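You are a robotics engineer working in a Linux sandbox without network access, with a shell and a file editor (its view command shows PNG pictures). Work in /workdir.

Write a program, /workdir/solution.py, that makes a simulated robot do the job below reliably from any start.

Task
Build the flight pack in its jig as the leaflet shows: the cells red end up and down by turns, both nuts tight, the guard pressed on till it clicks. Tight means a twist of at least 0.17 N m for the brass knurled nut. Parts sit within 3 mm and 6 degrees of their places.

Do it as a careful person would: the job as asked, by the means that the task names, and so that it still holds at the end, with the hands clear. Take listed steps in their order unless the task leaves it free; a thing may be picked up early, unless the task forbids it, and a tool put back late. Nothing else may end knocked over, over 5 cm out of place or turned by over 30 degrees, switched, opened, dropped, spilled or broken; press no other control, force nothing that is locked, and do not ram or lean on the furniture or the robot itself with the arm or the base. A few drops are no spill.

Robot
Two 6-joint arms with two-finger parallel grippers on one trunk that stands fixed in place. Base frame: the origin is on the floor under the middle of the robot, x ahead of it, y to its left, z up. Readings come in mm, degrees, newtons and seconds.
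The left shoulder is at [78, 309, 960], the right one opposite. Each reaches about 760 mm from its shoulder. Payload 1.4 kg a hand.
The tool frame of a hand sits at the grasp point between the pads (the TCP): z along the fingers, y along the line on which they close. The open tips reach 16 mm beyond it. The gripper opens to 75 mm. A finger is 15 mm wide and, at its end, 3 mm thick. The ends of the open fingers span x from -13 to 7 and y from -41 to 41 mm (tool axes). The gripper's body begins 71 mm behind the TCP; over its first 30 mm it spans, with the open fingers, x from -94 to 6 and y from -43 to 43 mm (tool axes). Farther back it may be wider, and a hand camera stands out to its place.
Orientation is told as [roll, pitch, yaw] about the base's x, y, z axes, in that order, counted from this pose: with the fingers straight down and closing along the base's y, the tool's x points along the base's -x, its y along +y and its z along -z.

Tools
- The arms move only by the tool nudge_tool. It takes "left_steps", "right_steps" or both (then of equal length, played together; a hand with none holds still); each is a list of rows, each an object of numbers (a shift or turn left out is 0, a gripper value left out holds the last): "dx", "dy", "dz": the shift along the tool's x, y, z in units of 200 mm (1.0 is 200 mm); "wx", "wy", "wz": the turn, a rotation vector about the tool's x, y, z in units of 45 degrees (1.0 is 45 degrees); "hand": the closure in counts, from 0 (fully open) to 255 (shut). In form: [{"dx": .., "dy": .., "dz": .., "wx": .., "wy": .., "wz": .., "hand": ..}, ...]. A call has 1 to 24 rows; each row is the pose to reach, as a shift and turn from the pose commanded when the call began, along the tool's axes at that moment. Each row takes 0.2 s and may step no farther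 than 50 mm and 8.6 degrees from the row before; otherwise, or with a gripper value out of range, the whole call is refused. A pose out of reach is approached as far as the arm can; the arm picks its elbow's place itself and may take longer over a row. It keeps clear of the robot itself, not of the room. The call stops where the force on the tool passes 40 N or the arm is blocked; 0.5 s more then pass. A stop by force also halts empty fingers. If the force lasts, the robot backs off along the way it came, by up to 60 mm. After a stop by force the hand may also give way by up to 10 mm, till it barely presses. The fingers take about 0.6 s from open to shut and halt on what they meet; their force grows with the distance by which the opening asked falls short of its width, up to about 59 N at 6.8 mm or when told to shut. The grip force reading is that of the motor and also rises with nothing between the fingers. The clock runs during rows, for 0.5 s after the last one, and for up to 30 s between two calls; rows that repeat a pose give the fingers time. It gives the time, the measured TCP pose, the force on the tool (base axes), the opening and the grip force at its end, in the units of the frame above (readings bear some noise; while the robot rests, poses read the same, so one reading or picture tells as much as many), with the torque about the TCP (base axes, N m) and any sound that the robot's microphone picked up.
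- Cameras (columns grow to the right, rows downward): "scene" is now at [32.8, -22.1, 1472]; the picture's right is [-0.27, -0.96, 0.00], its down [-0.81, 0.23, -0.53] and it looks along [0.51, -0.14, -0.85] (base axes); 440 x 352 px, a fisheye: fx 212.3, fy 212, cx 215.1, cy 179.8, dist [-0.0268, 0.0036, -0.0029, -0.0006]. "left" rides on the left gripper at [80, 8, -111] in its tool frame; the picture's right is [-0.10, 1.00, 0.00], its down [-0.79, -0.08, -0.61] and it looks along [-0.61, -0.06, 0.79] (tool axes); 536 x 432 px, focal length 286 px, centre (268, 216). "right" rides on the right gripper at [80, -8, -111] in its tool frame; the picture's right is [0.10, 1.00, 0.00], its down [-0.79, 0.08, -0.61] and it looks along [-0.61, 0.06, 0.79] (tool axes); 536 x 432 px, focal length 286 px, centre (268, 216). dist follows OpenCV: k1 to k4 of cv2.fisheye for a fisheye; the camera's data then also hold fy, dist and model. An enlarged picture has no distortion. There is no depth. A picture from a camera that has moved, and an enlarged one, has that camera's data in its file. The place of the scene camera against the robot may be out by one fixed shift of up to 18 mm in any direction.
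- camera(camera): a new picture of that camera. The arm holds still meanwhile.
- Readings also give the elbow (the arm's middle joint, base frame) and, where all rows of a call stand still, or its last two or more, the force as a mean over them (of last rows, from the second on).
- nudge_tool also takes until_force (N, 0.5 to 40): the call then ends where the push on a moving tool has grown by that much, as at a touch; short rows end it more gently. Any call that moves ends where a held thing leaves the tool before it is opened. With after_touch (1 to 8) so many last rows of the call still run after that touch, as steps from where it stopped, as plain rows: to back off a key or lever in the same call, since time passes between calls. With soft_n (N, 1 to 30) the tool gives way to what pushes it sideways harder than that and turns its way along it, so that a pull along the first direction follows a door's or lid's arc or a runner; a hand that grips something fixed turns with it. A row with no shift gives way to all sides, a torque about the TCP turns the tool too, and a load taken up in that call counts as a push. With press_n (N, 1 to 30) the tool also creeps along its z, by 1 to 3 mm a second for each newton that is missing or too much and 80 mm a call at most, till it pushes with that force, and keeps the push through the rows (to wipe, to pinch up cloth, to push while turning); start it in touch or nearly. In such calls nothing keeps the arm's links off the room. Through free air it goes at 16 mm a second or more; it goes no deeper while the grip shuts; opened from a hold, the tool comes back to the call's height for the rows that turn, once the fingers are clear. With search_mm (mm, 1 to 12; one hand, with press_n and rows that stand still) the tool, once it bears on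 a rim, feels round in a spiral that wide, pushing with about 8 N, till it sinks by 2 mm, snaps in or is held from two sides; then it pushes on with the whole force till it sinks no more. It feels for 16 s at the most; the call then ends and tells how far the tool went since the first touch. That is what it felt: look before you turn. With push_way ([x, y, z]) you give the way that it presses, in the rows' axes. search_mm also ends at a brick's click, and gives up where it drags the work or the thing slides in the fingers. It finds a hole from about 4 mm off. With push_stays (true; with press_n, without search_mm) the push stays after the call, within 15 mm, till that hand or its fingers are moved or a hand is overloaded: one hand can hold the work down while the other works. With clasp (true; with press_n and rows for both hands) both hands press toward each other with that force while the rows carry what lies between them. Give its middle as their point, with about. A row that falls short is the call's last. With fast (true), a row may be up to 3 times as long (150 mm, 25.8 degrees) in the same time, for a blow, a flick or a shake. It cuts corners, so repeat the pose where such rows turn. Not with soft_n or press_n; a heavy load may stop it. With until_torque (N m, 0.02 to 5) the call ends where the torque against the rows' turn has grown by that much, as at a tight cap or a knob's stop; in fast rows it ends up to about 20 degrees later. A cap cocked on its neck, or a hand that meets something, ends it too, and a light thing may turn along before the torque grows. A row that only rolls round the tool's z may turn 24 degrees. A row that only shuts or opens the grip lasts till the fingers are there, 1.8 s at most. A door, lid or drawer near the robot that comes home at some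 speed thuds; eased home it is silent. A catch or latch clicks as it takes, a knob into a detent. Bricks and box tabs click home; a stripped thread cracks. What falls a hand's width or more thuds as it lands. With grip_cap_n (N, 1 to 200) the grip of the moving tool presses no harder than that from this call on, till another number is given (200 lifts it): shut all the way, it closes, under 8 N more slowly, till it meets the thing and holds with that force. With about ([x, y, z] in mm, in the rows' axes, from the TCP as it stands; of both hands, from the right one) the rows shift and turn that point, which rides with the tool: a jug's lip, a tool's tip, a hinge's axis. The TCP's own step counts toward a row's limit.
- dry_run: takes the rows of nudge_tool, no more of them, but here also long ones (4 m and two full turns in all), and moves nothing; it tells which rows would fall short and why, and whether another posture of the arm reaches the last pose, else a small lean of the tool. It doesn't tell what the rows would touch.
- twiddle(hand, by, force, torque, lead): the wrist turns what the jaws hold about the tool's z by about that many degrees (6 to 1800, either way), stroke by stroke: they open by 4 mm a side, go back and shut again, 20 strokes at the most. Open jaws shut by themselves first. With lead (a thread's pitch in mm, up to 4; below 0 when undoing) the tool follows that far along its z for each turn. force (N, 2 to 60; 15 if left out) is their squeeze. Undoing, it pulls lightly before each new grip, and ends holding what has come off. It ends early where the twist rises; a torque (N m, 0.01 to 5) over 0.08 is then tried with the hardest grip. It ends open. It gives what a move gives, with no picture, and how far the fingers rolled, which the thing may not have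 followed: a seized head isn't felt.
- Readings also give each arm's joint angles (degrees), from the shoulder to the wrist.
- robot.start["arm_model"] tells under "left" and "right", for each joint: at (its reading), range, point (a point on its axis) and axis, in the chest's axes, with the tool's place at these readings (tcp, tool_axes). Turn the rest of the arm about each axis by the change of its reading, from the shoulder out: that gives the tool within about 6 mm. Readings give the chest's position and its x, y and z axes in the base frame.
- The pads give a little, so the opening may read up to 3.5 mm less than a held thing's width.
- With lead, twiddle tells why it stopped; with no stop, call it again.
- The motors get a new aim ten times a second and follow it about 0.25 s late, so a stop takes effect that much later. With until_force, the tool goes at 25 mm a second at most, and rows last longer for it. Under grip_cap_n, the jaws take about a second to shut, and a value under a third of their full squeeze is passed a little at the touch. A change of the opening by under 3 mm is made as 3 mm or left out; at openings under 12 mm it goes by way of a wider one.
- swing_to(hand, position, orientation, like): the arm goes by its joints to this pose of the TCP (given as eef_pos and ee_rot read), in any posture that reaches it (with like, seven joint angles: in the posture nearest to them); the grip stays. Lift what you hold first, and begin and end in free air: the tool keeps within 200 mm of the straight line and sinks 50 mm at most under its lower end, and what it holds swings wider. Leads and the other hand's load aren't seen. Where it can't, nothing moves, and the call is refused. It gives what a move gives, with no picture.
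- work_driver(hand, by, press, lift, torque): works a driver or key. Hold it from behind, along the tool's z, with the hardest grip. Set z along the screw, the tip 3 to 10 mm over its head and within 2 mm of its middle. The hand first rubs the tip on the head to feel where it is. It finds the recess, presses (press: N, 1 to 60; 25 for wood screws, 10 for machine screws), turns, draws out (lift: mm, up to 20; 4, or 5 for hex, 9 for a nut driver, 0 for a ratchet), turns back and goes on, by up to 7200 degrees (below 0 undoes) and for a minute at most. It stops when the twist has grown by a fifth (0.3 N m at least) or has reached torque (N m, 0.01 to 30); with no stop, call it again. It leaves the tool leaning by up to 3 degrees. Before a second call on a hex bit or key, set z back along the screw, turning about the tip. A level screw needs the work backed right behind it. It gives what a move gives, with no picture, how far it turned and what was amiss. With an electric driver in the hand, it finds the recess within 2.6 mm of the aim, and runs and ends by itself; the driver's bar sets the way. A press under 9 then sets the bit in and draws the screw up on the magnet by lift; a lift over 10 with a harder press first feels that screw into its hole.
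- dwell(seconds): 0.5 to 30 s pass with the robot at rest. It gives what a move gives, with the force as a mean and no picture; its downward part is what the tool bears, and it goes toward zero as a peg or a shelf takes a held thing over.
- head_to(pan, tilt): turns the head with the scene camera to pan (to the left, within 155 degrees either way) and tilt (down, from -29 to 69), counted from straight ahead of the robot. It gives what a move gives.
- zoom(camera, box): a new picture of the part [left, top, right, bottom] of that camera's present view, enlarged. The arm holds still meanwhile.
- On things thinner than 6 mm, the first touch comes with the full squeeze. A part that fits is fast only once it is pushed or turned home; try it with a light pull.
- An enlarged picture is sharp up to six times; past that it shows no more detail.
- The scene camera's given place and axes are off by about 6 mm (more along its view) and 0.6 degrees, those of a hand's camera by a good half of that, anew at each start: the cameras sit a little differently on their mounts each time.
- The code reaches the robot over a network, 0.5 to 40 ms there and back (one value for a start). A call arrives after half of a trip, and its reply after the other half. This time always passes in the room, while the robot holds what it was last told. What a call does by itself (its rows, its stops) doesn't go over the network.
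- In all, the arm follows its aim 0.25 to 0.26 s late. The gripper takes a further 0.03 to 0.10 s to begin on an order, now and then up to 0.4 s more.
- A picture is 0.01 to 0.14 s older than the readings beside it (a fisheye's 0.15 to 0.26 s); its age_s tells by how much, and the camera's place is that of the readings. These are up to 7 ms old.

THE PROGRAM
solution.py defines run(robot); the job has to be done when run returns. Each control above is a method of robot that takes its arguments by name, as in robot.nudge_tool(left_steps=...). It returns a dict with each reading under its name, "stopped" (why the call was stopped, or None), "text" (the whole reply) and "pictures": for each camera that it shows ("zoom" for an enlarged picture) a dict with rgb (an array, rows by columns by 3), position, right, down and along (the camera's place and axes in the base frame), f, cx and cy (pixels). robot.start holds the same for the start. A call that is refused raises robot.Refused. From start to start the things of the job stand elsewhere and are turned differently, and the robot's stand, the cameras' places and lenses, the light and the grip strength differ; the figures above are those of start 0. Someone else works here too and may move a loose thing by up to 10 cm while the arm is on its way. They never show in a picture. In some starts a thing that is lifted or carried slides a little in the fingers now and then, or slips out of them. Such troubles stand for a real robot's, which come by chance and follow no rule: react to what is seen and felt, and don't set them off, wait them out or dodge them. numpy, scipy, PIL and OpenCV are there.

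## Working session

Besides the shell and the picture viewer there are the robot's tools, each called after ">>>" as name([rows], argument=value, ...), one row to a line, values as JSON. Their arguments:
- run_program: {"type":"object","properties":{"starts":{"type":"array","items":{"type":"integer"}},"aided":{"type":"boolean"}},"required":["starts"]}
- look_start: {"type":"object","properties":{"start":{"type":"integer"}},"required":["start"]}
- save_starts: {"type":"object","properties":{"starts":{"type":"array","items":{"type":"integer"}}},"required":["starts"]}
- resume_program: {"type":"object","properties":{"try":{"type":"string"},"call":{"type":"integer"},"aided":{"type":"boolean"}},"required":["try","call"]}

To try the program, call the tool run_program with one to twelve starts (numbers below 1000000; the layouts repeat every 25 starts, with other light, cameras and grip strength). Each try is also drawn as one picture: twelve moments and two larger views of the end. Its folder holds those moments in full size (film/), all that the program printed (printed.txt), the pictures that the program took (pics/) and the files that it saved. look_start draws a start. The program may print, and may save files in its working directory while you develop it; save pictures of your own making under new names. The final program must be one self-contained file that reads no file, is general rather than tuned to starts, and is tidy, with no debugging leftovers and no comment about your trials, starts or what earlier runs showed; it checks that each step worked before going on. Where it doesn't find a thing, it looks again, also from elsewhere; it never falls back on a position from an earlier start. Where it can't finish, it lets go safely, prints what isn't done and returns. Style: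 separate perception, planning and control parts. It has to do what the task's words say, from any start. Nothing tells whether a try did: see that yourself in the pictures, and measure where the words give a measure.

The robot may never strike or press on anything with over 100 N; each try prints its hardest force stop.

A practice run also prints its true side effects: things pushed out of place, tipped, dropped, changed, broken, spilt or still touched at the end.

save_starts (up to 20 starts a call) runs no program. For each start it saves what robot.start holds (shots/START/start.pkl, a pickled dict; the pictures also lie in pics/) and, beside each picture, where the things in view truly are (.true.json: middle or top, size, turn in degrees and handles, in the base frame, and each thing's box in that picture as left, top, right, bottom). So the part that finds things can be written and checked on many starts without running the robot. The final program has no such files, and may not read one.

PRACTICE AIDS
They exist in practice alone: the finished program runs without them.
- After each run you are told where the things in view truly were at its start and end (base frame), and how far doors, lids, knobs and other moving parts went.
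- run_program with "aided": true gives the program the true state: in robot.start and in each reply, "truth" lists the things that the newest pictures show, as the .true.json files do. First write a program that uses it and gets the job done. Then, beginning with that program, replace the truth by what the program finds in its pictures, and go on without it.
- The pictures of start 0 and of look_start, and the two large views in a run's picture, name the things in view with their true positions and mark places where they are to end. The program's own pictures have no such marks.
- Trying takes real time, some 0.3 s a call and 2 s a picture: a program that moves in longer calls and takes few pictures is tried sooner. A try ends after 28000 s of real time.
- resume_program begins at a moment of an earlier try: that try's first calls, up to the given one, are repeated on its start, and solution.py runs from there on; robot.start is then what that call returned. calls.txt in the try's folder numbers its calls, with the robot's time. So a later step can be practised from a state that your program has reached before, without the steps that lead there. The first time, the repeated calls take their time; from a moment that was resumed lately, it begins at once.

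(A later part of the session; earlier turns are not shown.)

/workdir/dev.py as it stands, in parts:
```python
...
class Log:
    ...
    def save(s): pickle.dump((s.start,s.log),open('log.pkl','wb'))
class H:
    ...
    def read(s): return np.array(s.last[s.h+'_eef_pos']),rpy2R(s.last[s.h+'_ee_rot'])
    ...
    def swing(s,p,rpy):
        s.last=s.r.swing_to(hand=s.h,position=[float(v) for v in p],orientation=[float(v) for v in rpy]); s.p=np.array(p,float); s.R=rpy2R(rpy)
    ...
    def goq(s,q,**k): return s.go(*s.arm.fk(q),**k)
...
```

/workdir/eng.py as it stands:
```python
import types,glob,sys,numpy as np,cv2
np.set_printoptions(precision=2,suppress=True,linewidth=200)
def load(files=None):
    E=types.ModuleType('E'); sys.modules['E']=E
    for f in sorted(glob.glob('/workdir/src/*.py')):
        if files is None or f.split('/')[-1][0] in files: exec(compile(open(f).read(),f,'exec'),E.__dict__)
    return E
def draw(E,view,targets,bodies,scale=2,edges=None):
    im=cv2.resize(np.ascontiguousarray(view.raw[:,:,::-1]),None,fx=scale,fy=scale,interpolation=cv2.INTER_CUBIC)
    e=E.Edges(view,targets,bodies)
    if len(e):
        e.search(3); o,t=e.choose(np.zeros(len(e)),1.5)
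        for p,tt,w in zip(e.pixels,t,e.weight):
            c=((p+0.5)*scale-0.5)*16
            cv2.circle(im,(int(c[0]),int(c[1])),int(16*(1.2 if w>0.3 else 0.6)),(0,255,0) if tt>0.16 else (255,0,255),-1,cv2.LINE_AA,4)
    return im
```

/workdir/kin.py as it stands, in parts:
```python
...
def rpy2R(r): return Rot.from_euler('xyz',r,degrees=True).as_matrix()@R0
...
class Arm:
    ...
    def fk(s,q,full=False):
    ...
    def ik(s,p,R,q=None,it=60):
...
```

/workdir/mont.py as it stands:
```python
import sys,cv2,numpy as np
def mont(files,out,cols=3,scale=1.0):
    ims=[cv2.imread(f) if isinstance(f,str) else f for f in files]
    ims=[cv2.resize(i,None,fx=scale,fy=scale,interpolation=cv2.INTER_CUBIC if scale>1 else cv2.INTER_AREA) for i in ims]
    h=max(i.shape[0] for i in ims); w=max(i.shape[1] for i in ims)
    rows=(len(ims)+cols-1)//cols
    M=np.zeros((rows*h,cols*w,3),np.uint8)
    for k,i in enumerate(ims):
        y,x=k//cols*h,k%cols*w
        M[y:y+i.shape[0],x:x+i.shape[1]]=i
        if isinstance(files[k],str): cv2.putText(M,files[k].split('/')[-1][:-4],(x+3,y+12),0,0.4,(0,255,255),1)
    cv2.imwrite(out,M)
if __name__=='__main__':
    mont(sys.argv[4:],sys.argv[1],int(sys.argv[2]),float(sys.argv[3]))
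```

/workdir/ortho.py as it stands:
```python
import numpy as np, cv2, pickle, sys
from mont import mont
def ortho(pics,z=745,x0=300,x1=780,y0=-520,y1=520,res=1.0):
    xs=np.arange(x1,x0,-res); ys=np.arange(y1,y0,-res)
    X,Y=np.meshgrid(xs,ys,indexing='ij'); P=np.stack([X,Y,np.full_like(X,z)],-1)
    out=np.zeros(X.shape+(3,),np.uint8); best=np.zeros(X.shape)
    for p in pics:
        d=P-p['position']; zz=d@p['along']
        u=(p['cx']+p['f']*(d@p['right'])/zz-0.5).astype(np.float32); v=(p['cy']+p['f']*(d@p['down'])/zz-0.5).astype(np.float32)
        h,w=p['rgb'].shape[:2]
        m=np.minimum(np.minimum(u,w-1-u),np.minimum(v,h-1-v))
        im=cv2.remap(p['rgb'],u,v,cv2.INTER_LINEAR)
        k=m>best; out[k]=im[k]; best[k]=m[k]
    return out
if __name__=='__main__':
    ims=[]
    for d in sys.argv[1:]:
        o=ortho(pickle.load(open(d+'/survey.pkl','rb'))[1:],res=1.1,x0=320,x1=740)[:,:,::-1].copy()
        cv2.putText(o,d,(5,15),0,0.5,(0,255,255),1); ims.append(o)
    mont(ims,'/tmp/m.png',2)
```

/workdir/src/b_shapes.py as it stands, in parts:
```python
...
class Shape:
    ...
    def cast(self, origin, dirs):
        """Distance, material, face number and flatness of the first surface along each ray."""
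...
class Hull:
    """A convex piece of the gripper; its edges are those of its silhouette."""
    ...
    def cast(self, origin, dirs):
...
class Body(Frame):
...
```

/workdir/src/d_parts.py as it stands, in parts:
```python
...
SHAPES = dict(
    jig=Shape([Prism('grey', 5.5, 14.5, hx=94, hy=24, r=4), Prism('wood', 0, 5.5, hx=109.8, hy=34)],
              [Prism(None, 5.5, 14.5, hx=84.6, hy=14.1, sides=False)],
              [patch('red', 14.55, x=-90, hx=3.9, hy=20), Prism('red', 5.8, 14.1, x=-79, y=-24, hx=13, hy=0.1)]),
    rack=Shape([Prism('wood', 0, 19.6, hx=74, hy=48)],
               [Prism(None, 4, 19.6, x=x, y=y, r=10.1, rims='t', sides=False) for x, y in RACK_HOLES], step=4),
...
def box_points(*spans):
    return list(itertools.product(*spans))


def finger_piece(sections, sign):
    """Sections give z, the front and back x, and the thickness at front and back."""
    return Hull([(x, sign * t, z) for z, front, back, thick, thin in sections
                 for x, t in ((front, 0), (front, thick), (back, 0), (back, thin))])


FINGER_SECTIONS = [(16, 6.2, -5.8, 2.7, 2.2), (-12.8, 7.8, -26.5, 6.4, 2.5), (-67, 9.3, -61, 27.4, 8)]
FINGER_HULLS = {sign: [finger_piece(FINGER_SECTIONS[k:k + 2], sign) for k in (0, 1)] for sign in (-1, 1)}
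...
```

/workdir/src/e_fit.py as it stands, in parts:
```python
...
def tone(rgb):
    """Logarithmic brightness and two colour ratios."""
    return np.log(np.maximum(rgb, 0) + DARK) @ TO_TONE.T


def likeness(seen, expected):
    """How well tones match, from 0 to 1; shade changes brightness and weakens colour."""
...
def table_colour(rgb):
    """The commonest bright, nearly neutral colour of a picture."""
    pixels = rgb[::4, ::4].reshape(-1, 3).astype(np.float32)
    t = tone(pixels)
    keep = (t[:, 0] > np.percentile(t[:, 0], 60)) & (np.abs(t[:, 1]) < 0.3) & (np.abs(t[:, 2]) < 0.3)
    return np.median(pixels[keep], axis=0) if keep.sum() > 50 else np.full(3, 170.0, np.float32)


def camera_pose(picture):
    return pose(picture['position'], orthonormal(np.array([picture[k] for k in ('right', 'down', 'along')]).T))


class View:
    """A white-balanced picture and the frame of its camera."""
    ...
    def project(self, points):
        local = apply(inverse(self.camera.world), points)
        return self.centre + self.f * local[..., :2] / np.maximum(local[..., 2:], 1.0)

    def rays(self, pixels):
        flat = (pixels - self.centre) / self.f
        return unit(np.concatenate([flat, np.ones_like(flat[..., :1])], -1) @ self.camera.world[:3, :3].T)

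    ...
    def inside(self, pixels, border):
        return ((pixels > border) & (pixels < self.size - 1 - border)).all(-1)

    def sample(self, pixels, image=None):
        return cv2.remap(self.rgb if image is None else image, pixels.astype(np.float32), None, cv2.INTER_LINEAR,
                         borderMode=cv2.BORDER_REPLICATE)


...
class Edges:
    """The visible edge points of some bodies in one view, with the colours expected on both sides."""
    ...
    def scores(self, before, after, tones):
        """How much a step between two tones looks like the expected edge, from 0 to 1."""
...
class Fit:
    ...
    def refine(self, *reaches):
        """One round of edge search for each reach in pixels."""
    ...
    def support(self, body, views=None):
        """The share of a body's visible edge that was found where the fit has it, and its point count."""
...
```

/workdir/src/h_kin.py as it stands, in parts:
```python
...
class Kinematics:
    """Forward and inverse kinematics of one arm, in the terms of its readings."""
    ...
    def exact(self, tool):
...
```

```bash
cd /workdir; cat > t_hull.py <<'E'
import eng,pickle,numpy as np,cv2,glob
from kin import rpy2R
from mont import mont
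E=eng.load('abcdeh')
start,log=pickle.load(open('runs/009_start1/log.pkl','rb'))
ims=[]
for i in (25,30,35,40):
    p=log[i][2]['pictures']['zoom']; last=[r for n,k,r in log[:i] if 'right_eef_pos' in r][-1]
    v=E.View(p,E.Frame(E.camera_pose(p)))
    T=E.pose(last['right_eef_pos'],rpy2R(last['right_ee_rot'])); w=last['right_width']
    im=np.clip(255*(p['rgb'][:,:,::-1]/255.)**0.55,0,255).astype(np.uint8).copy()
    for h,o in [(h,0) for h in E.PALM_HULLS]+[(h,s*w/2) for s in(-1,1) for h in E.FINGER_HULLS[s]]:
        u=v.project(E.apply(T,h.corners+[0,o,0]))
        cv2.polylines(im,[cv2.convexHull(u.astype(np.int32))],True,(0,255,0),1)
    ims.append(im)
mont(ims,'/tmp/m.png',2)
E
python3 t_hull.py
```

```text
(no output)
```

View /tmp/m.png

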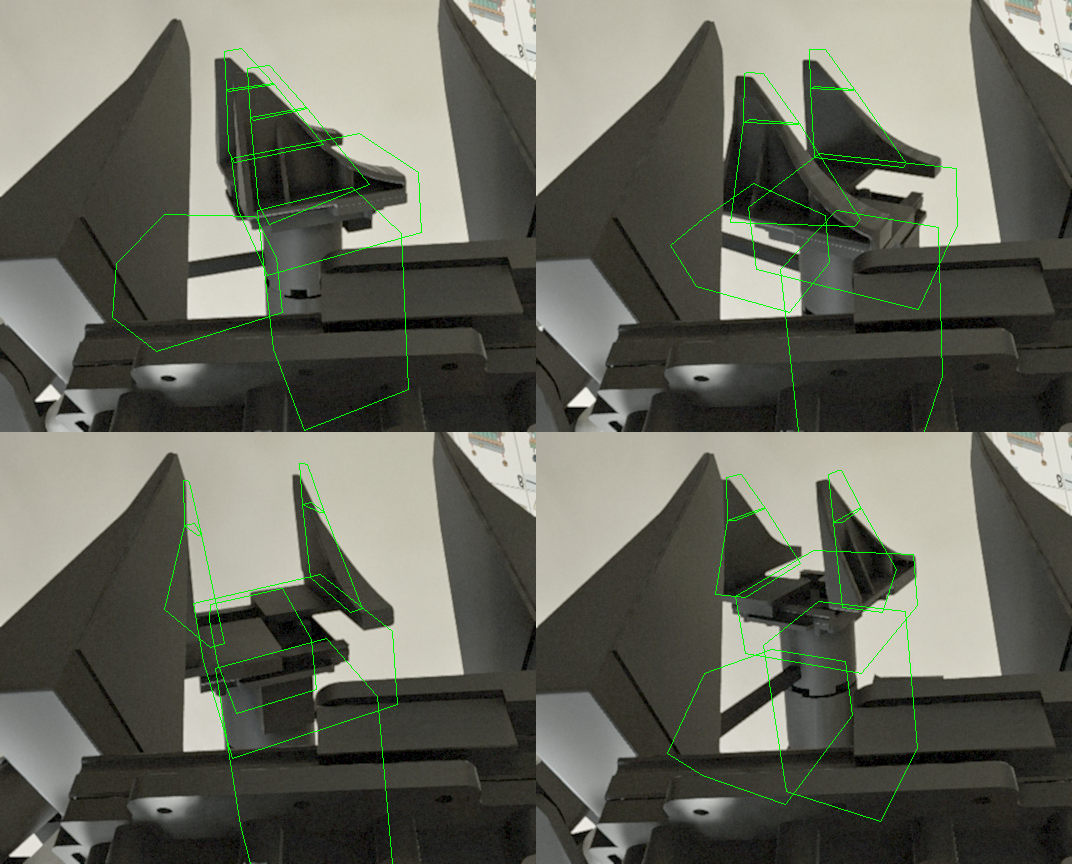

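```bash
cd /workdir; python3 - <<'E'
s=open('src/d_parts.py').read()
a=s.index('FINGER_SECTIONS')
s=s[:a]+'''FINGER_SECTIONS = [(16, 6.2, -5.8, 2.7, 2.2), (-12.8, 7.8, -26.5, 6.4, 2.5), (-42, 8.6, -46, 17.7, 5),
                   (-68, 9.3, -100, 27.8, 14)]
FINGER_HULLS = {sign: [finger_piece(FINGER_SECTIONS[k:k + 2], sign) for k in range(3)] for sign in (-1, 1)}
PALM_HULLS = [
    Hull(box_points((-96, 10), (-46, 46), (-105, -67))),
    Hull(box_points((-80, -8), (-36, 36), (-200, -105))),
    Hull([(x, y, z) for x, z in ((64, -92), (100, -120), (82, -146), (0, -130), (0, -110)) for y in (-30, 30)])]


'''
open('src/d_parts.py','w').write(s)
E
cat > src/f_find.py <<'E'
SORTED_MATERIALS = ('table', 'black', 'grey', 'wood', 'red', 'orange', 'green', 'yellow', 'blue', 'teal', 'brass')
UPRIGHT = np.eye(4)


def image_grid(view, stride):
    columns, rows = (np.arange(0, size, stride) + (stride - 1) / 2 for size in view.size // stride * stride)
    return np.stack(np.meshgrid(columns, rows), -1)


class Map:
    """Where each material shows in some views, as seen from above; what known bodies explain is left out."""

    CELL = 2.0

    def __init__(self, views, known, low, high):
        self.views, self.low = views, np.asarray(low, float)
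        self.xy = np.stack(np.meshgrid(*(np.arange(a, b, self.CELL) for a, b in zip(low, high)), indexing='ij'), -1)
        self.chances = [self.sort_pixels(view, known) for view in views]
        self.layers = {}

    @staticmethod
    def sort_pixels(view, known):
        grid = image_grid(view, 2)
        tones = tone(view.sample(grid))
        palette = tone(np.array([COLOURS[name] for name in SORTED_MATERIALS], np.float32))
        chance = likeness(tones[:, :, None], palette) ** 2
        chance /= chance.sum(-1, keepdims=True) + 0.003
        _, material, _, _, owner = cast(known, view.camera.world[:3, 3], view.rays(grid).reshape(-1, 3))
        for k, name in enumerate(SORTED_MATERIALS):
            explained = ((material == MATERIALS.index(name)) & (owner >= 0)).reshape(grid.shape[:2])
            chance[..., k] *= cv2.dilate(explained.astype(np.uint8), np.ones((3, 3))) == 0
        chance[(material == MATERIALS.index('robot')).reshape(grid.shape[:2])] = 0
        return chance

    def layer(self, name, height):
        if (name, height) not in self.layers:
            points = np.dstack([self.xy, np.full(self.xy.shape[:2], TABLE_Z + height)])
            out = np.zeros(self.xy.shape[:2], np.float32)
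            for view, chance in zip(self.views, self.chances):
                pixels = view.project(points)
                plane = np.ascontiguousarray(chance[..., SORTED_MATERIALS.index(name)])
                out = np.maximum(out, view.sample((pixels - 0.5) / 2, plane) * view.inside(pixels, 0))
            self.layers[name, height] = out
        return self.layers[name, height]

    def stencils(self, shape, rest):
        """Weights for each material and height of a shape seen from above, with a margin that counts against it."""
        half = int(np.linalg.norm(apply(rest, shape.corners)[:, :2], axis=1).max() / self.CELL) + 5
        line = np.arange(-half, half + 1) * self.CELL
        spots = np.stack(np.meshgrid(line, line, [0.0], indexing='ij'), -1).reshape(-1, 3)
        eye, back = UP * 5000, inverse(rest)
        depth, material, _, _ = shape.cast(apply(back, eye), unit(spots - eye) @ back[:3, :3].T + 1e-9)
        hit = np.isfinite(depth).reshape(len(line), -1)
        height = np.round((5000 - np.minimum(depth, 5000)) / 5).reshape(hit.shape) * 5
        masks = {}
        for name in SORTED_MATERIALS:
            mine = hit & (material.reshape(hit.shape) == MATERIALS.index(name))
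            for z in np.unique(height[mine]):
                if (mine & (height == z)).sum() >= min(10, hit.sum() / 4):
                    masks[name, z] = (mine & (height == z)).astype(np.float32)
        total = sum(np.sqrt(mask.sum()) for mask in masks.values())
        out = {key: mask / np.sqrt(mask.sum()) / total for key, mask in masks.items()}
        main = max(masks, key=lambda key: masks[key].sum())
        margin = (cv2.dilate(masks[main], np.ones((7, 7))) > 0) & (cv2.dilate(masks[main], np.ones((3, 3))) == 0)
        margin &= ~hit | (material.reshape(hit.shape) != MATERIALS.index(main[0]))
        out[main] = out[main] - 0.6 * margin / max(margin.sum(), 1)
        return out

    def candidates(self, shape, rest, yaws, count):
        """The likeliest places of a shape that rests in that way, with their scores."""
        stencils = self.stencils(shape, rest)
        best, best_yaw = np.full(self.xy.shape[:2], -1.0), np.zeros(self.xy.shape[:2])
        for yaw in yaws:
            score = 0
            for key, stencil in stencils.items():
                middle = (len(stencil) - 1) / 2
                turn = cv2.getRotationMatrix2D((middle, middle), yaw / DEG, 1)
                turned = cv2.warpAffine(stencil.astype(np.float32), turn, stencil.shape)
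                score = score + cv2.filter2D(self.layer(*key), -1, turned, borderType=cv2.BORDER_CONSTANT)
            best_yaw[score > best] = yaw
            best = np.maximum(best, score)
        found = []
        for _ in range(count):
            at = np.unravel_index(best.argmax(), best.shape)
            if best[at] < 0.08:
                break
            found.append((best[at], flat_pose(*self.xy[at], TABLE_Z, best_yaw[at]) @ rest))
            best[np.linalg.norm(self.xy - self.xy[at], axis=-1) < 14] = -1
        return found


def agreement(body, views, bodies):
    """How well the colours inside a body's outline match it, from 0 to 1; each material has a say."""
    match, materials = [], []
    for view in views:
        corners = view.project(apply(body.world, body.shape.corners))
        low, high = np.maximum(corners.min(0), 0), np.minimum(corners.max(0), view.size - 1)
        if (high - low).min() > 3:
            stride = max(1.0, np.sqrt(np.prod(high - low) / 5000))
            grid = np.stack(np.meshgrid(*(np.arange(a, b, stride) for a, b in zip(low, high))), -1)
            _, material, _, level, owner = cast(bodies, view.camera.world[:3, 3], view.rays(grid).reshape(-1, 3))
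            expected = PALETTE[material] * np.where(level, 1, Edges.SIDE_SHADE)[:, None]
            mine = owner == bodies.index(body)
            match.append(likeness(tone(view.sample(grid)).reshape(-1, 3), tone(expected))[mine])
            materials.append(material[mine])
    if not sum(map(len, match)):
        return 0.0
    match, materials = np.concatenate(match), np.concatenate(materials)
    return float(np.average(match, weights=np.bincount(materials)[materials] ** -0.5))


E
cat > t_find.py <<'E'
import eng,pickle,numpy as np,cv2,glob,json,time,sys
from mont import mont
E=eng.load('abcdef')
def truth(s):
    th={}
    for f in glob.glob(f'shots/{s}/pics/*.true.json'):
        for t in json.load(open(f))['things']: th[(t['name'],tuple(t['centre']))]=t
    return list(th.values())
NM=dict(shell='cell shell',spacer='orange spacer frame',board='green contact board',cover='blue pack cover',nut='brass knurled nut',guard='red connector guard')
for s in map(int,sys.argv[1:]):
    L=pickle.load(open(f'runs/006_start{s}/survey.pkl','rb'))[1:]
    cam=E.Frame(E.camera_pose(L[0])); views=[E.View(p,cam) for p in L]
    white=E.table_colour(np.vstack([p['rgb'] for p in L]))
    known=[]; T=truth(s); t0=time.time(); print('start',s)
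    for name in('jig','rack','stand','shell','board','spacer','cover','nut','guard'):
        m=E.Map(views,known,(300,-520),(760,520))
        yaws=np.arange(0,360 if name in('jig','shell','board','cover') else 180 if name!='nut' else 1,5 if name!='guard' else 15)*E.DEG
        c=m.candidates(E.SHAPES[name],E.UPRIGHT,yaws,3)
        b=E.Body(name,E.SHAPES[name],c[0][1]); known.append(b)
        f=E.Fit(views,[b],known,{b:E.spread((6,6,.01),(.01,.01,6))}).refine(8,4,2)
        print('  ',name,[round(float(x[0]),2) for x in c],b.world[:3,3],round(E.yaw_of(b.world)/E.DEG),'sup %.2f %d'%f.support(b),'agr %.2f'%E.agreement(b,views,known),[(t['centre'],t['yaw']) for t in T if t['name']==NM.get(name)])
    print(time.time()-t0)
E
python3 t_find.py 0 2 9
```

```text
start 0
   jig [0.56, 0.35, 0.35] [ 572.76 -107.14  740.  ] -90 sup 0.98 421 agr 0.76 []
   rack [0.53, 0.48, 0.47] [549.53 130.04 740.  ] 91 sup 0.59 137 agr 0.65 []
   stand [0.77, 0.63, 0.57] [ 571.06 -349.94  740.  ] 90 sup 0.99 44 agr 0.89 []
   shell [0.48, 0.4, 0.39] [ 422.46 -321.11  740.  ] 97 sup 0.95 252 agr 0.65 [([411.0, -316.0, 786.0], 96.0)]
   board [0.7, 0.51, 0.51] [ 498.44 -208.64  740.  ] 142 sup 0.95 239 agr 0.67 [([487.0, -206.0, 750.0], 141.0)]
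   spacer [0.77, 0.5, 0.49] [411.03 -48.84 740.  ] 93 sup 1.00 262 agr 0.69 [([402.0, -46.0, 745.0], -87.0)]
   cover [0.61, 0.5, 0.49] [ 666.14 -379.78  740.  ] 93 sup 0.99 103 agr 0.73 [([651.0, -376.0, 745.0], 93.0)]
   nut [0.65, 0.63, 0.36] [456.66 129.38 740.  ] 0 sup 0.87 129 agr 0.71 [([447.0, 56.0, 746.0], -110.0), ([448.0, 130.0, 746.0], -80.0)]
   guard [0.88, 0.75, 0.73] [420.32  92.95 740.  ] 117 sup 1.00 71 agr 0.73 [([413.0, 94.0, 747.0], 115.0)]
8.241183519363403
start 2
   jig [0.55, 0.36, 0.35] [556.46  38.02 740.  ] -90 sup 0.95 439 agr 0.72 []
   rack [0.55, 0.45, 0.43] [536.94 273.31 740.  ] 90 sup 0.74 96 agr 0.63 []
   stand [0.79, 0.62, 0.58] [ 550.99 -201.32  740.  ] 90 sup 1.00 88 agr 0.86 []
   shell [0.46, 0.38, 0.38] [ 431.83 -229.36  740.  ] -96 sup 0.97 406 agr 0.65 [([438.0, -232.0, 786.0], -96.0)]
   board [0.65, 0.44, 0.42] [ 641.39 -257.02  740.  ] -87 sup 0.70 124 agr 0.65 [([640.0, -257.0, 760.0], -86.0)]
   spacer [0.8, 0.52, 0.51] [483.97 -80.21 740.  ] 100 sup 0.99 277 agr 0.68 [([489.0, -83.0, 745.0], -80.0)]
   cover [0.44, 0.41, 0.38] [ 621.63 -195.31  740.  ] 94 sup 0.58 174 agr 0.47 [([628.0, -198.0, 745.0], -86.0)]
   nut [0.63, 0.63, 0.26] [445.11 275.96 740.  ] 0 sup 0.93 62 agr 0.67 [([514.0, 117.0, 746.0], -71.0), ([449.0, 272.0, 746.0], -89.0)]
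   guard [0.86, 0.74, 0.73] [402.58 230.46 740.  ] 35 sup 1.00 43 agr 0.73 [([408.0, 227.0, 747.0], -143.0)]
7.815290451049805
start 9
   jig [0.56, 0.37, 0.36] [517.38  75.44 740.  ] -90 sup 0.97 571 agr 0.75 []
   rack [0.54, 0.44, 0.42] [495.08 311.06 740.  ] 90 sup 0.71 98 agr 0.65 []
   stand [0.8, 0.62, 0.6] [ 515.31 -166.86  740.  ] 90 sup 0.96 89 agr 0.88 []
   shell [0.44, 0.36, 0.35] [408.19 -68.52 740.  ] -87 sup 0.85 418 agr 0.61 [([416.0, -71.0, 786.0], -87.0)]
   board [0.63, 0.51, 0.44] [ 626.17 -194.46  740.  ] -41 sup 0.53 230 agr 0.66 [([624.0, -196.0, 758.0], -43.0)]
   spacer [0.82, 0.53, 0.52] [ 448.86 -167.2   740.  ] 90 sup 0.97 318 agr 0.57 [([456.0, -169.0, 745.0], -90.0)]
   cover [0.46, 0.44, 0.42] [ 630.48 -164.63  740.  ] -62 sup 0.68 158 agr 0.46 [([637.0, -169.0, 745.0], -63.0)]
   nut [0.65, 0.63, 0.36] [420.79 174.56 740.  ] 0 sup 0.82 103 agr 0.69 [([430.0, 170.0, 746.0], -82.0), ([388.0, 266.0, 746.0], -73.0)]
   guard [0.82, 0.74, 0.73] [516.73 459.36 740.  ] 46 sup 1.00 41 agr 0.50 [([528.0, 452.0, 747.0], 47.0)]
7.945756196975708
```

```bash
cd /workdir; cat > solution.py <<'E'
import sys,time; sys.path.insert(0,'/workdir')
from dev import *
np.set_printoptions(precision=2,suppress=True,linewidth=200)
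def run(robot):
    robot=Log(robot)
    h=H(robot,'right')
    h.swing([520,-120,860],[0,-25,25])
    qc=h.arm.ik(h.p,h.R)[0]
    h.goq(qc,hold=5)
    for j,(st,n) in enumerate([(.12,14),(.25,20),(.2,16),(.2,14),(.2,14),(.2,14)]):
        for d in list(range(1,n+1))+list(range(n-1,-1,-1)):
            q=qc.copy(); q[j]+=np.radians(d*st)
            h.goq(q,hold=1)
    robot.save()
E
```

```text
(no output)
```

>>> run_program(starts=[3])

```text
start 3: the program ran to its end; ended at 172 s after 186 calls; force stops 0; side effects: none; picture: runs/011_start3/film.png
truly, at the start (base frame, mm): cell shell middle [425.0, -314.0, 786.0], turned -88.0 degrees; lithium cell middle [513.0, 200.0, 776.0], turned -90.0 degrees; lithium cell middle [513.0, 252.0, 776.0], turned -90.0 degrees; lithium cell middle [569.0, 148.0, 776.0], turned -90.0 degrees; lithium cell middle [569.0, 252.0, 776.0], turned -90.0 degrees; lithium cell middle [513.0, 148.0, 776.0], turned -90.0 degrees; lithium cell middle [569.0, 200.0, 776.0], turned -90.0 degrees; orange spacer frame middle [491.0, -242.0, 745.0], turned -92.0 degrees; green contact board middle [429.0, -66.0, 750.0], turned 109.0 degrees; blue pack cover middle [679.0, -331.0, 745.0], turned -90.0 degrees; brass knurled nut middle [464.0, 68.0, 746.0], turned -56.0 degrees; brass knurled nut middle [452.0, 262.0, 746.0], turned 100.0 degrees; red connector guard middle [505.0, 340.0, 747.0], turned 55.0 degrees
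truly, at the end (base frame, mm): cell shell middle [425.0, -314.0, 786.0], turned -88.0 degrees; lithium cell middle [513.0, 200.0, 776.0], turned -90.0 degrees; lithium cell middle [513.0, 252.0, 776.0], turned -90.0 degrees; lithium cell middle [569.0, 148.0, 776.0], turned -90.0 degrees; lithium cell middle [569.0, 252.0, 776.0], turned -90.0 degrees; lithium cell middle [513.0, 148.0, 776.0], turned -90.0 degrees; lithium cell middle [569.0, 200.0, 776.0], turned -90.0 degrees; orange spacer frame middle [491.0, -242.0, 745.0], turned -92.0 degrees; green contact board middle [429.0, -66.0, 750.0], turned 109.0 degrees; blue pack cover middle [679.0, -331.0, 745.0], turned -90.0 degrees; brass knurled nut middle [464.0, 68.0, 746.0], turned -56.0 degrees; brass knurled nut middle [452.0, 262.0, 746.0], turned 100.0 degrees; red connector guard middle [505.0, 340.0, 747.0], turned 55.0 degrees; flight pack leaflet middle [780.0, -15.0, 885.0], turned -88.0 degrees
```

```bash
cd /workdir; cat > plot.py <<'E'
import numpy as np,cv2
COL=[(255,0,0),(0,160,0),(0,0,255),(200,160,0),(200,0,200),(0,140,255),(0,0,0)]
def plot(Y,w=1300,h=200,title='',X=None,dots=True):
    Y=np.asarray(Y,float); Y=Y[:,None] if Y.ndim==1 else Y
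    X=np.arange(len(Y)) if X is None else np.asarray(X,float)
    im=np.full((h,w,3),255,np.uint8); lo,hi=np.nanmin(Y),np.nanmax(Y); hi+=1e-6
    py=lambda y:int(h-8-(y-lo)/(hi-lo)*(h-16)); px=lambda x:int(40+(x-X.min())/(np.ptp(X)+1e-9)*(w-50))
    st=10**np.floor(np.log10((hi-lo)/2)); st*=2 if (hi-lo)/st>10 else 1
    for g in np.arange(np.ceil(lo/st),hi/st)*st:
        cv2.line(im,(40,py(g)),(w,py(g)),(150,)*3 if abs(g)<1e-9 else (225,)*3); cv2.putText(im,'%g'%round(g,4),(0,py(g)+4),0,.35,(0,0,0))
    for k in range(Y.shape[1]):
        P=np.array([(px(x),py(y)) for x,y in zip(X,Y[:,k]) if np.isfinite(y)])
        cv2.polylines(im,[P],False,COL[k%7],1,cv2.LINE_AA)
        if dots:
            for p in P: cv2.circle(im,tuple(map(int,p)),1,COL[k%7],-1)
    cv2.putText(im,title,(45,12),0,.45,(0,0,0)); cv2.line(im,(0,h-1),(w,h-1),(0,0,0))
    return im
E
cat > t_id.py <<'E'
import eng,pickle,numpy as np,cv2
from kin import rpy2R
from plot import plot
E=eng.load('abceh')
h='right'
start,log=pickle.load(open(f'runs/011_start3/log.pkl','rb'))
K=E.Kinematics(start,h)
Q=[];C=[];Q2=[]
for n,k,r in log:
    if n=='swing_to': cmd=E.pose(k['position'],rpy2R(k['orientation']))
    if n=='nudge_tool':
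        w=k[h+'_steps'][-1]; cmd=E.nudged(cmd,np.r_[[w.get(a,0)*200 for a in('dx','dy','dz')],[w.get(a,0)*np.pi/4 for a in('wx','wy','wz')]])
        Q.append(K.exact(E.pose(r[h+'_eef_pos'],rpy2R(r[h+'_ee_rot'])))); C.append(K.exact(cmd)); Q2.append(np.array(r[h+'_joint angles'])[E.MOVING_JOINTS])
Q=np.array(Q)/E.DEG;C=np.array(C)/E.DEG;Q2=np.array(Q2)
print(C[0])
cv2.imwrite('/tmp/m.png',np.vstack([plot(np.c_[C[:,j],Q[:,j],Q2[:,j]]-C[0,j],h=170,title=f'j{j+1}') for j in range(6)]))
E
python3 t_id.py
```

```text
[21.14 39.83 79.16 36.05 88.37 -3.5 ]
```

View /tmp/m.png

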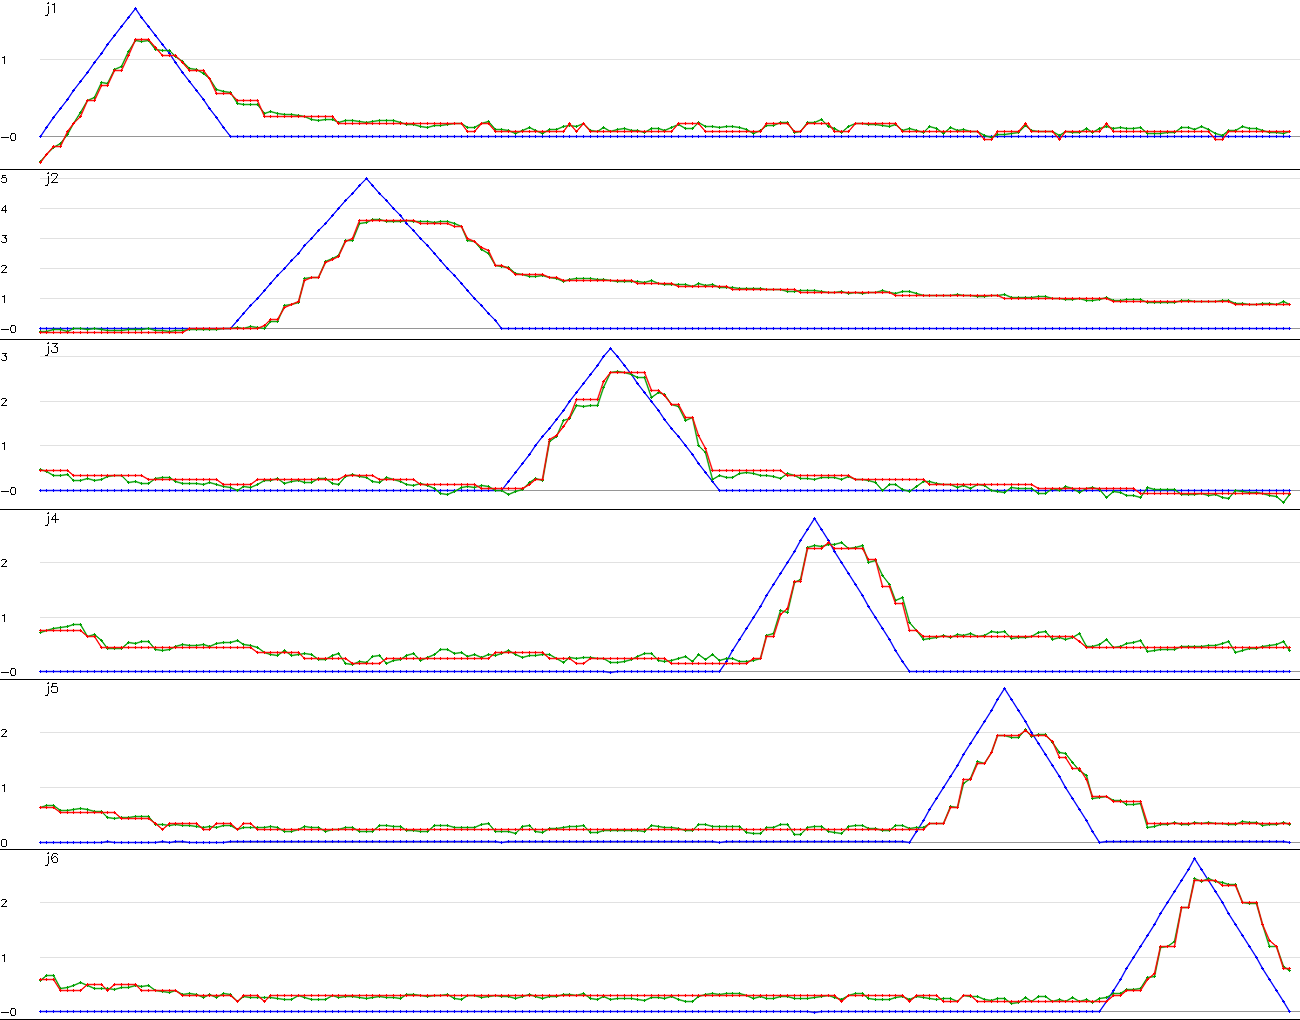

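```bash
cd /workdir; cat > solution.py <<'E'
import sys,time; sys.path.insert(0,'/workdir')
from dev import *
np.set_printoptions(precision=2,suppress=True,linewidth=200)
def run(robot):
    robot=Log(robot)
    h=H(robot,'right')
    h.swing([520,-120,860],[0,-25,25])
    qc=h.arm.ik(h.p,h.R)[0]
    h.goq(qc,hold=5)
    band=np.array([.4,1.5,-.6,-.7,.7,.7]); rng=np.random.default_rng(0)
    pats={}
    for k in(1.2,1.7,2.2): pats['p2 %.1f'%k]=[k*min(1,(16-i)/12)*(-1)**i for i in range(17)]
    for k in(1.2,1.7): pats['p4 %.1f'%k]=[k*min(1,(23-i)/18)*(-1)**(i//2) for i in range(24)]
    pats['back']=[-1.5,-3,-3,-3,-3,-1,1,1,1,1,1,1,0]
    pats['backslow']=[-1.5,-3,-3,-3,-3,-1,0,.4,.6,.8,1,1,1,1,0]
    for n,p in pats.items():
        err=[]
        for t in range(8):
            q=qc+np.radians(rng.uniform(-.4,.4,6))
            try: h.rows([h.arm.fk(q+np.radians(band*a)) for a in p])
            except robot.Refused as e: print(e); break
            err.append(np.degrees(h.q()-q))
        if err: print(n,np.mean(err,0),np.std(err,0),h.last['time_s'])
    robot.save()
E
```

```text
(no output)
```

>>> run_program(starts=[3])

```text
start 3: the program ran to its end; ended at 235 s after 58 calls; force stops 0; side effects: none; picture: runs/012_start3/film.png
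truly, at the start (base frame, mm): cell shell middle [425.0, -314.0, 786.0], turned -88.0 degrees; lithium cell middle [513.0, 200.0, 776.0], turned -90.0 degrees; lithium cell middle [513.0, 252.0, 776.0], turned -90.0 degrees; lithium cell middle [569.0, 148.0, 776.0], turned -90.0 degrees; lithium cell middle [569.0, 252.0, 776.0], turned -90.0 degrees; lithium cell middle [513.0, 148.0, 776.0], turned -90.0 degrees; lithium cell middle [569.0, 200.0, 776.0], turned -90.0 degrees; orange spacer frame middle [491.0, -242.0, 745.0], turned -92.0 degrees; green contact board middle [429.0, -66.0, 750.0], turned 109.0 degrees; blue pack cover middle [679.0, -331.0, 745.0], turned -90.0 degrees; brass knurled nut middle [464.0, 68.0, 746.0], turned -56.0 degrees; brass knurled nut middle [452.0, 262.0, 746.0], turned 100.0 degrees; red connector guard middle [505.0, 340.0, 747.0], turned 55.0 degrees
truly, at the end (base frame, mm): cell shell middle [425.0, -314.0, 786.0], turned -88.0 degrees; lithium cell middle [513.0, 200.0, 776.0], turned -90.0 degrees; lithium cell middle [513.0, 252.0, 776.0], turned -90.0 degrees; lithium cell middle [569.0, 148.0, 776.0], turned -90.0 degrees; lithium cell middle [569.0, 252.0, 776.0], turned -90.0 degrees; lithium cell middle [513.0, 148.0, 776.0], turned -90.0 degrees; lithium cell middle [569.0, 200.0, 776.0], turned -90.0 degrees; orange spacer frame middle [491.0, -242.0, 745.0], turned -92.0 degrees; green contact board middle [429.0, -66.0, 750.0], turned 109.0 degrees; blue pack cover middle [679.0, -331.0, 745.0], turned -90.0 degrees; brass knurled nut middle [464.0, 68.0, 746.0], turned -56.0 degrees; brass knurled nut middle [452.0, 262.0, 746.0], turned 100.0 degrees; red connector guard middle [505.0, 340.0, 747.0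], turned 55.0 degrees; flight pack leaflet middle [780.0, -15.0, 885.0], turned -88.0 degrees
p2 1.2 [-0.08  0.02  0.3  -0.13  0.21  0.1 ] [0.08 0.16 0.31 0.28 0.06 0.18] 34.1
p2 1.7 [-0.    0.16  0.15 -0.02  0.06  0.  ] [0.09 0.21 0.19 0.15 0.13 0.15] 65.5
p2 2.2 [-0.01  0.39 -0.01  0.14  0.07  0.07] [0.12 0.15 0.3  0.12 0.06 0.12] 96.9
p4 1.2 [0.03 0.29 0.05 0.12 0.1  0.05] [0.07 0.11 0.15 0.16 0.03 0.09] 139.5
p4 1.7 [0.04 0.2  0.2  0.06 0.13 0.07] [0.06 0.14 0.25 0.16 0.04 0.07] 182.2
back [-0.03  0.57  0.24  0.2   0.08  0.06] [0.05 0.17 0.25 0.18 0.11 0.08] 207.2
backslow [-0.14  0.02  0.47 -0.02  0.03 -0.2 ] [0.05 0.12 0.28 0.25 0.09 0.09] 235.3
```

```bash
cd /workdir; cat > t_id2.py <<'E'
import eng,pickle,numpy as np,cv2,sys
from kin import rpy2R
E=eng.load('abceh')
h='right'
start,log=pickle.load(open(f'runs/{sys.argv[1]}/log.pkl','rb'))
K=E.Kinematics(start,h); R=[]
for n,k,r in log:
    if n=='swing_to': cmd=E.pose(k['position'],rpy2R(k['orientation']))
    if n=='nudge_tool':
        w=k[h+'_steps'][-1]; cmd=E.nudged(cmd,np.r_[[w.get(a,0)*200 for a in('dx','dy','dz')],[w.get(a,0)*np.pi/4 for a in('wx','wy','wz')]])
        T=E.pose(r[h+'_eef_pos'],rpy2R(r[h+'_ee_rot']))
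        R.append(np.r_[T[:3,3]-cmd[:3,3],E.rotvec(T[:3,:3]@cmd[:3,:3].T)/E.DEG])
R=np.array(R[1:]).reshape(-1,8,6)
for r in R: print(r.mean(0),r.std(0))
E
python3 t_id2.py 012_start3
```

```text
[-0.56 -1.51 -1.61 -0.21  0.12 -0.25] [1.78 1.16 2.2  0.17 0.43 0.23]
[-0.84 -0.54 -2.07 -0.15  0.25 -0.03] [0.68 1.07 1.85 0.17 0.17 0.15]
[-1.01 -0.68 -3.31 -0.22  0.47 -0.1 ] [1.2  1.18 1.6  0.1  0.24 0.09]
[-1.21 -0.47 -2.78 -0.23  0.41 -0.06] [0.8  0.65 0.76 0.07 0.18 0.15]
[-1.58 -0.6  -2.78 -0.26  0.4  -0.08] [0.9  0.42 1.08 0.08 0.17 0.09]
[-2.78 -1.53 -6.19 -0.41  0.92 -0.11] [0.83 0.36 0.84 0.08 0.15 0.09]
[-1.75 -2.22 -2.67 -0.27  0.39  0.03] [0.58 0.37 0.7  0.06 0.13 0.08]
```

```bash
cd /workdir; python3 - <<'E'
import pickle,cv2,numpy as np
from ortho import ortho
from mont import mont
ims=[]
for s in range(10):
    o=ortho(pickle.load(open(f'runs/006_start{s}/survey.pkl','rb'))[1:],z=740,res=2.5,x0=250,x1=900,y0=-750,y1=750)[:,:,::-1].copy()
    for x in range(300,900,100): cv2.line(o,(0,int((900-x)/2.5)),(600,int((900-x)/2.5)),(0,255,255),1); cv2.putText(o,str(x),(0,int((900-x)/2.5)),0,.35,(0,255,255))
    for y in range(-600,601,200): cv2.line(o,(int((750-y)/2.5),0),(int((750-y)/2.5),260),(0,255,255),1); cv2.putText(o,str(y),(int((750-y)/2.5),255),0,.35,(0,255,255))
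    ims.append(o)
mont(ims,'/tmp/m.png',2)
E
```

```text
(no output)
```

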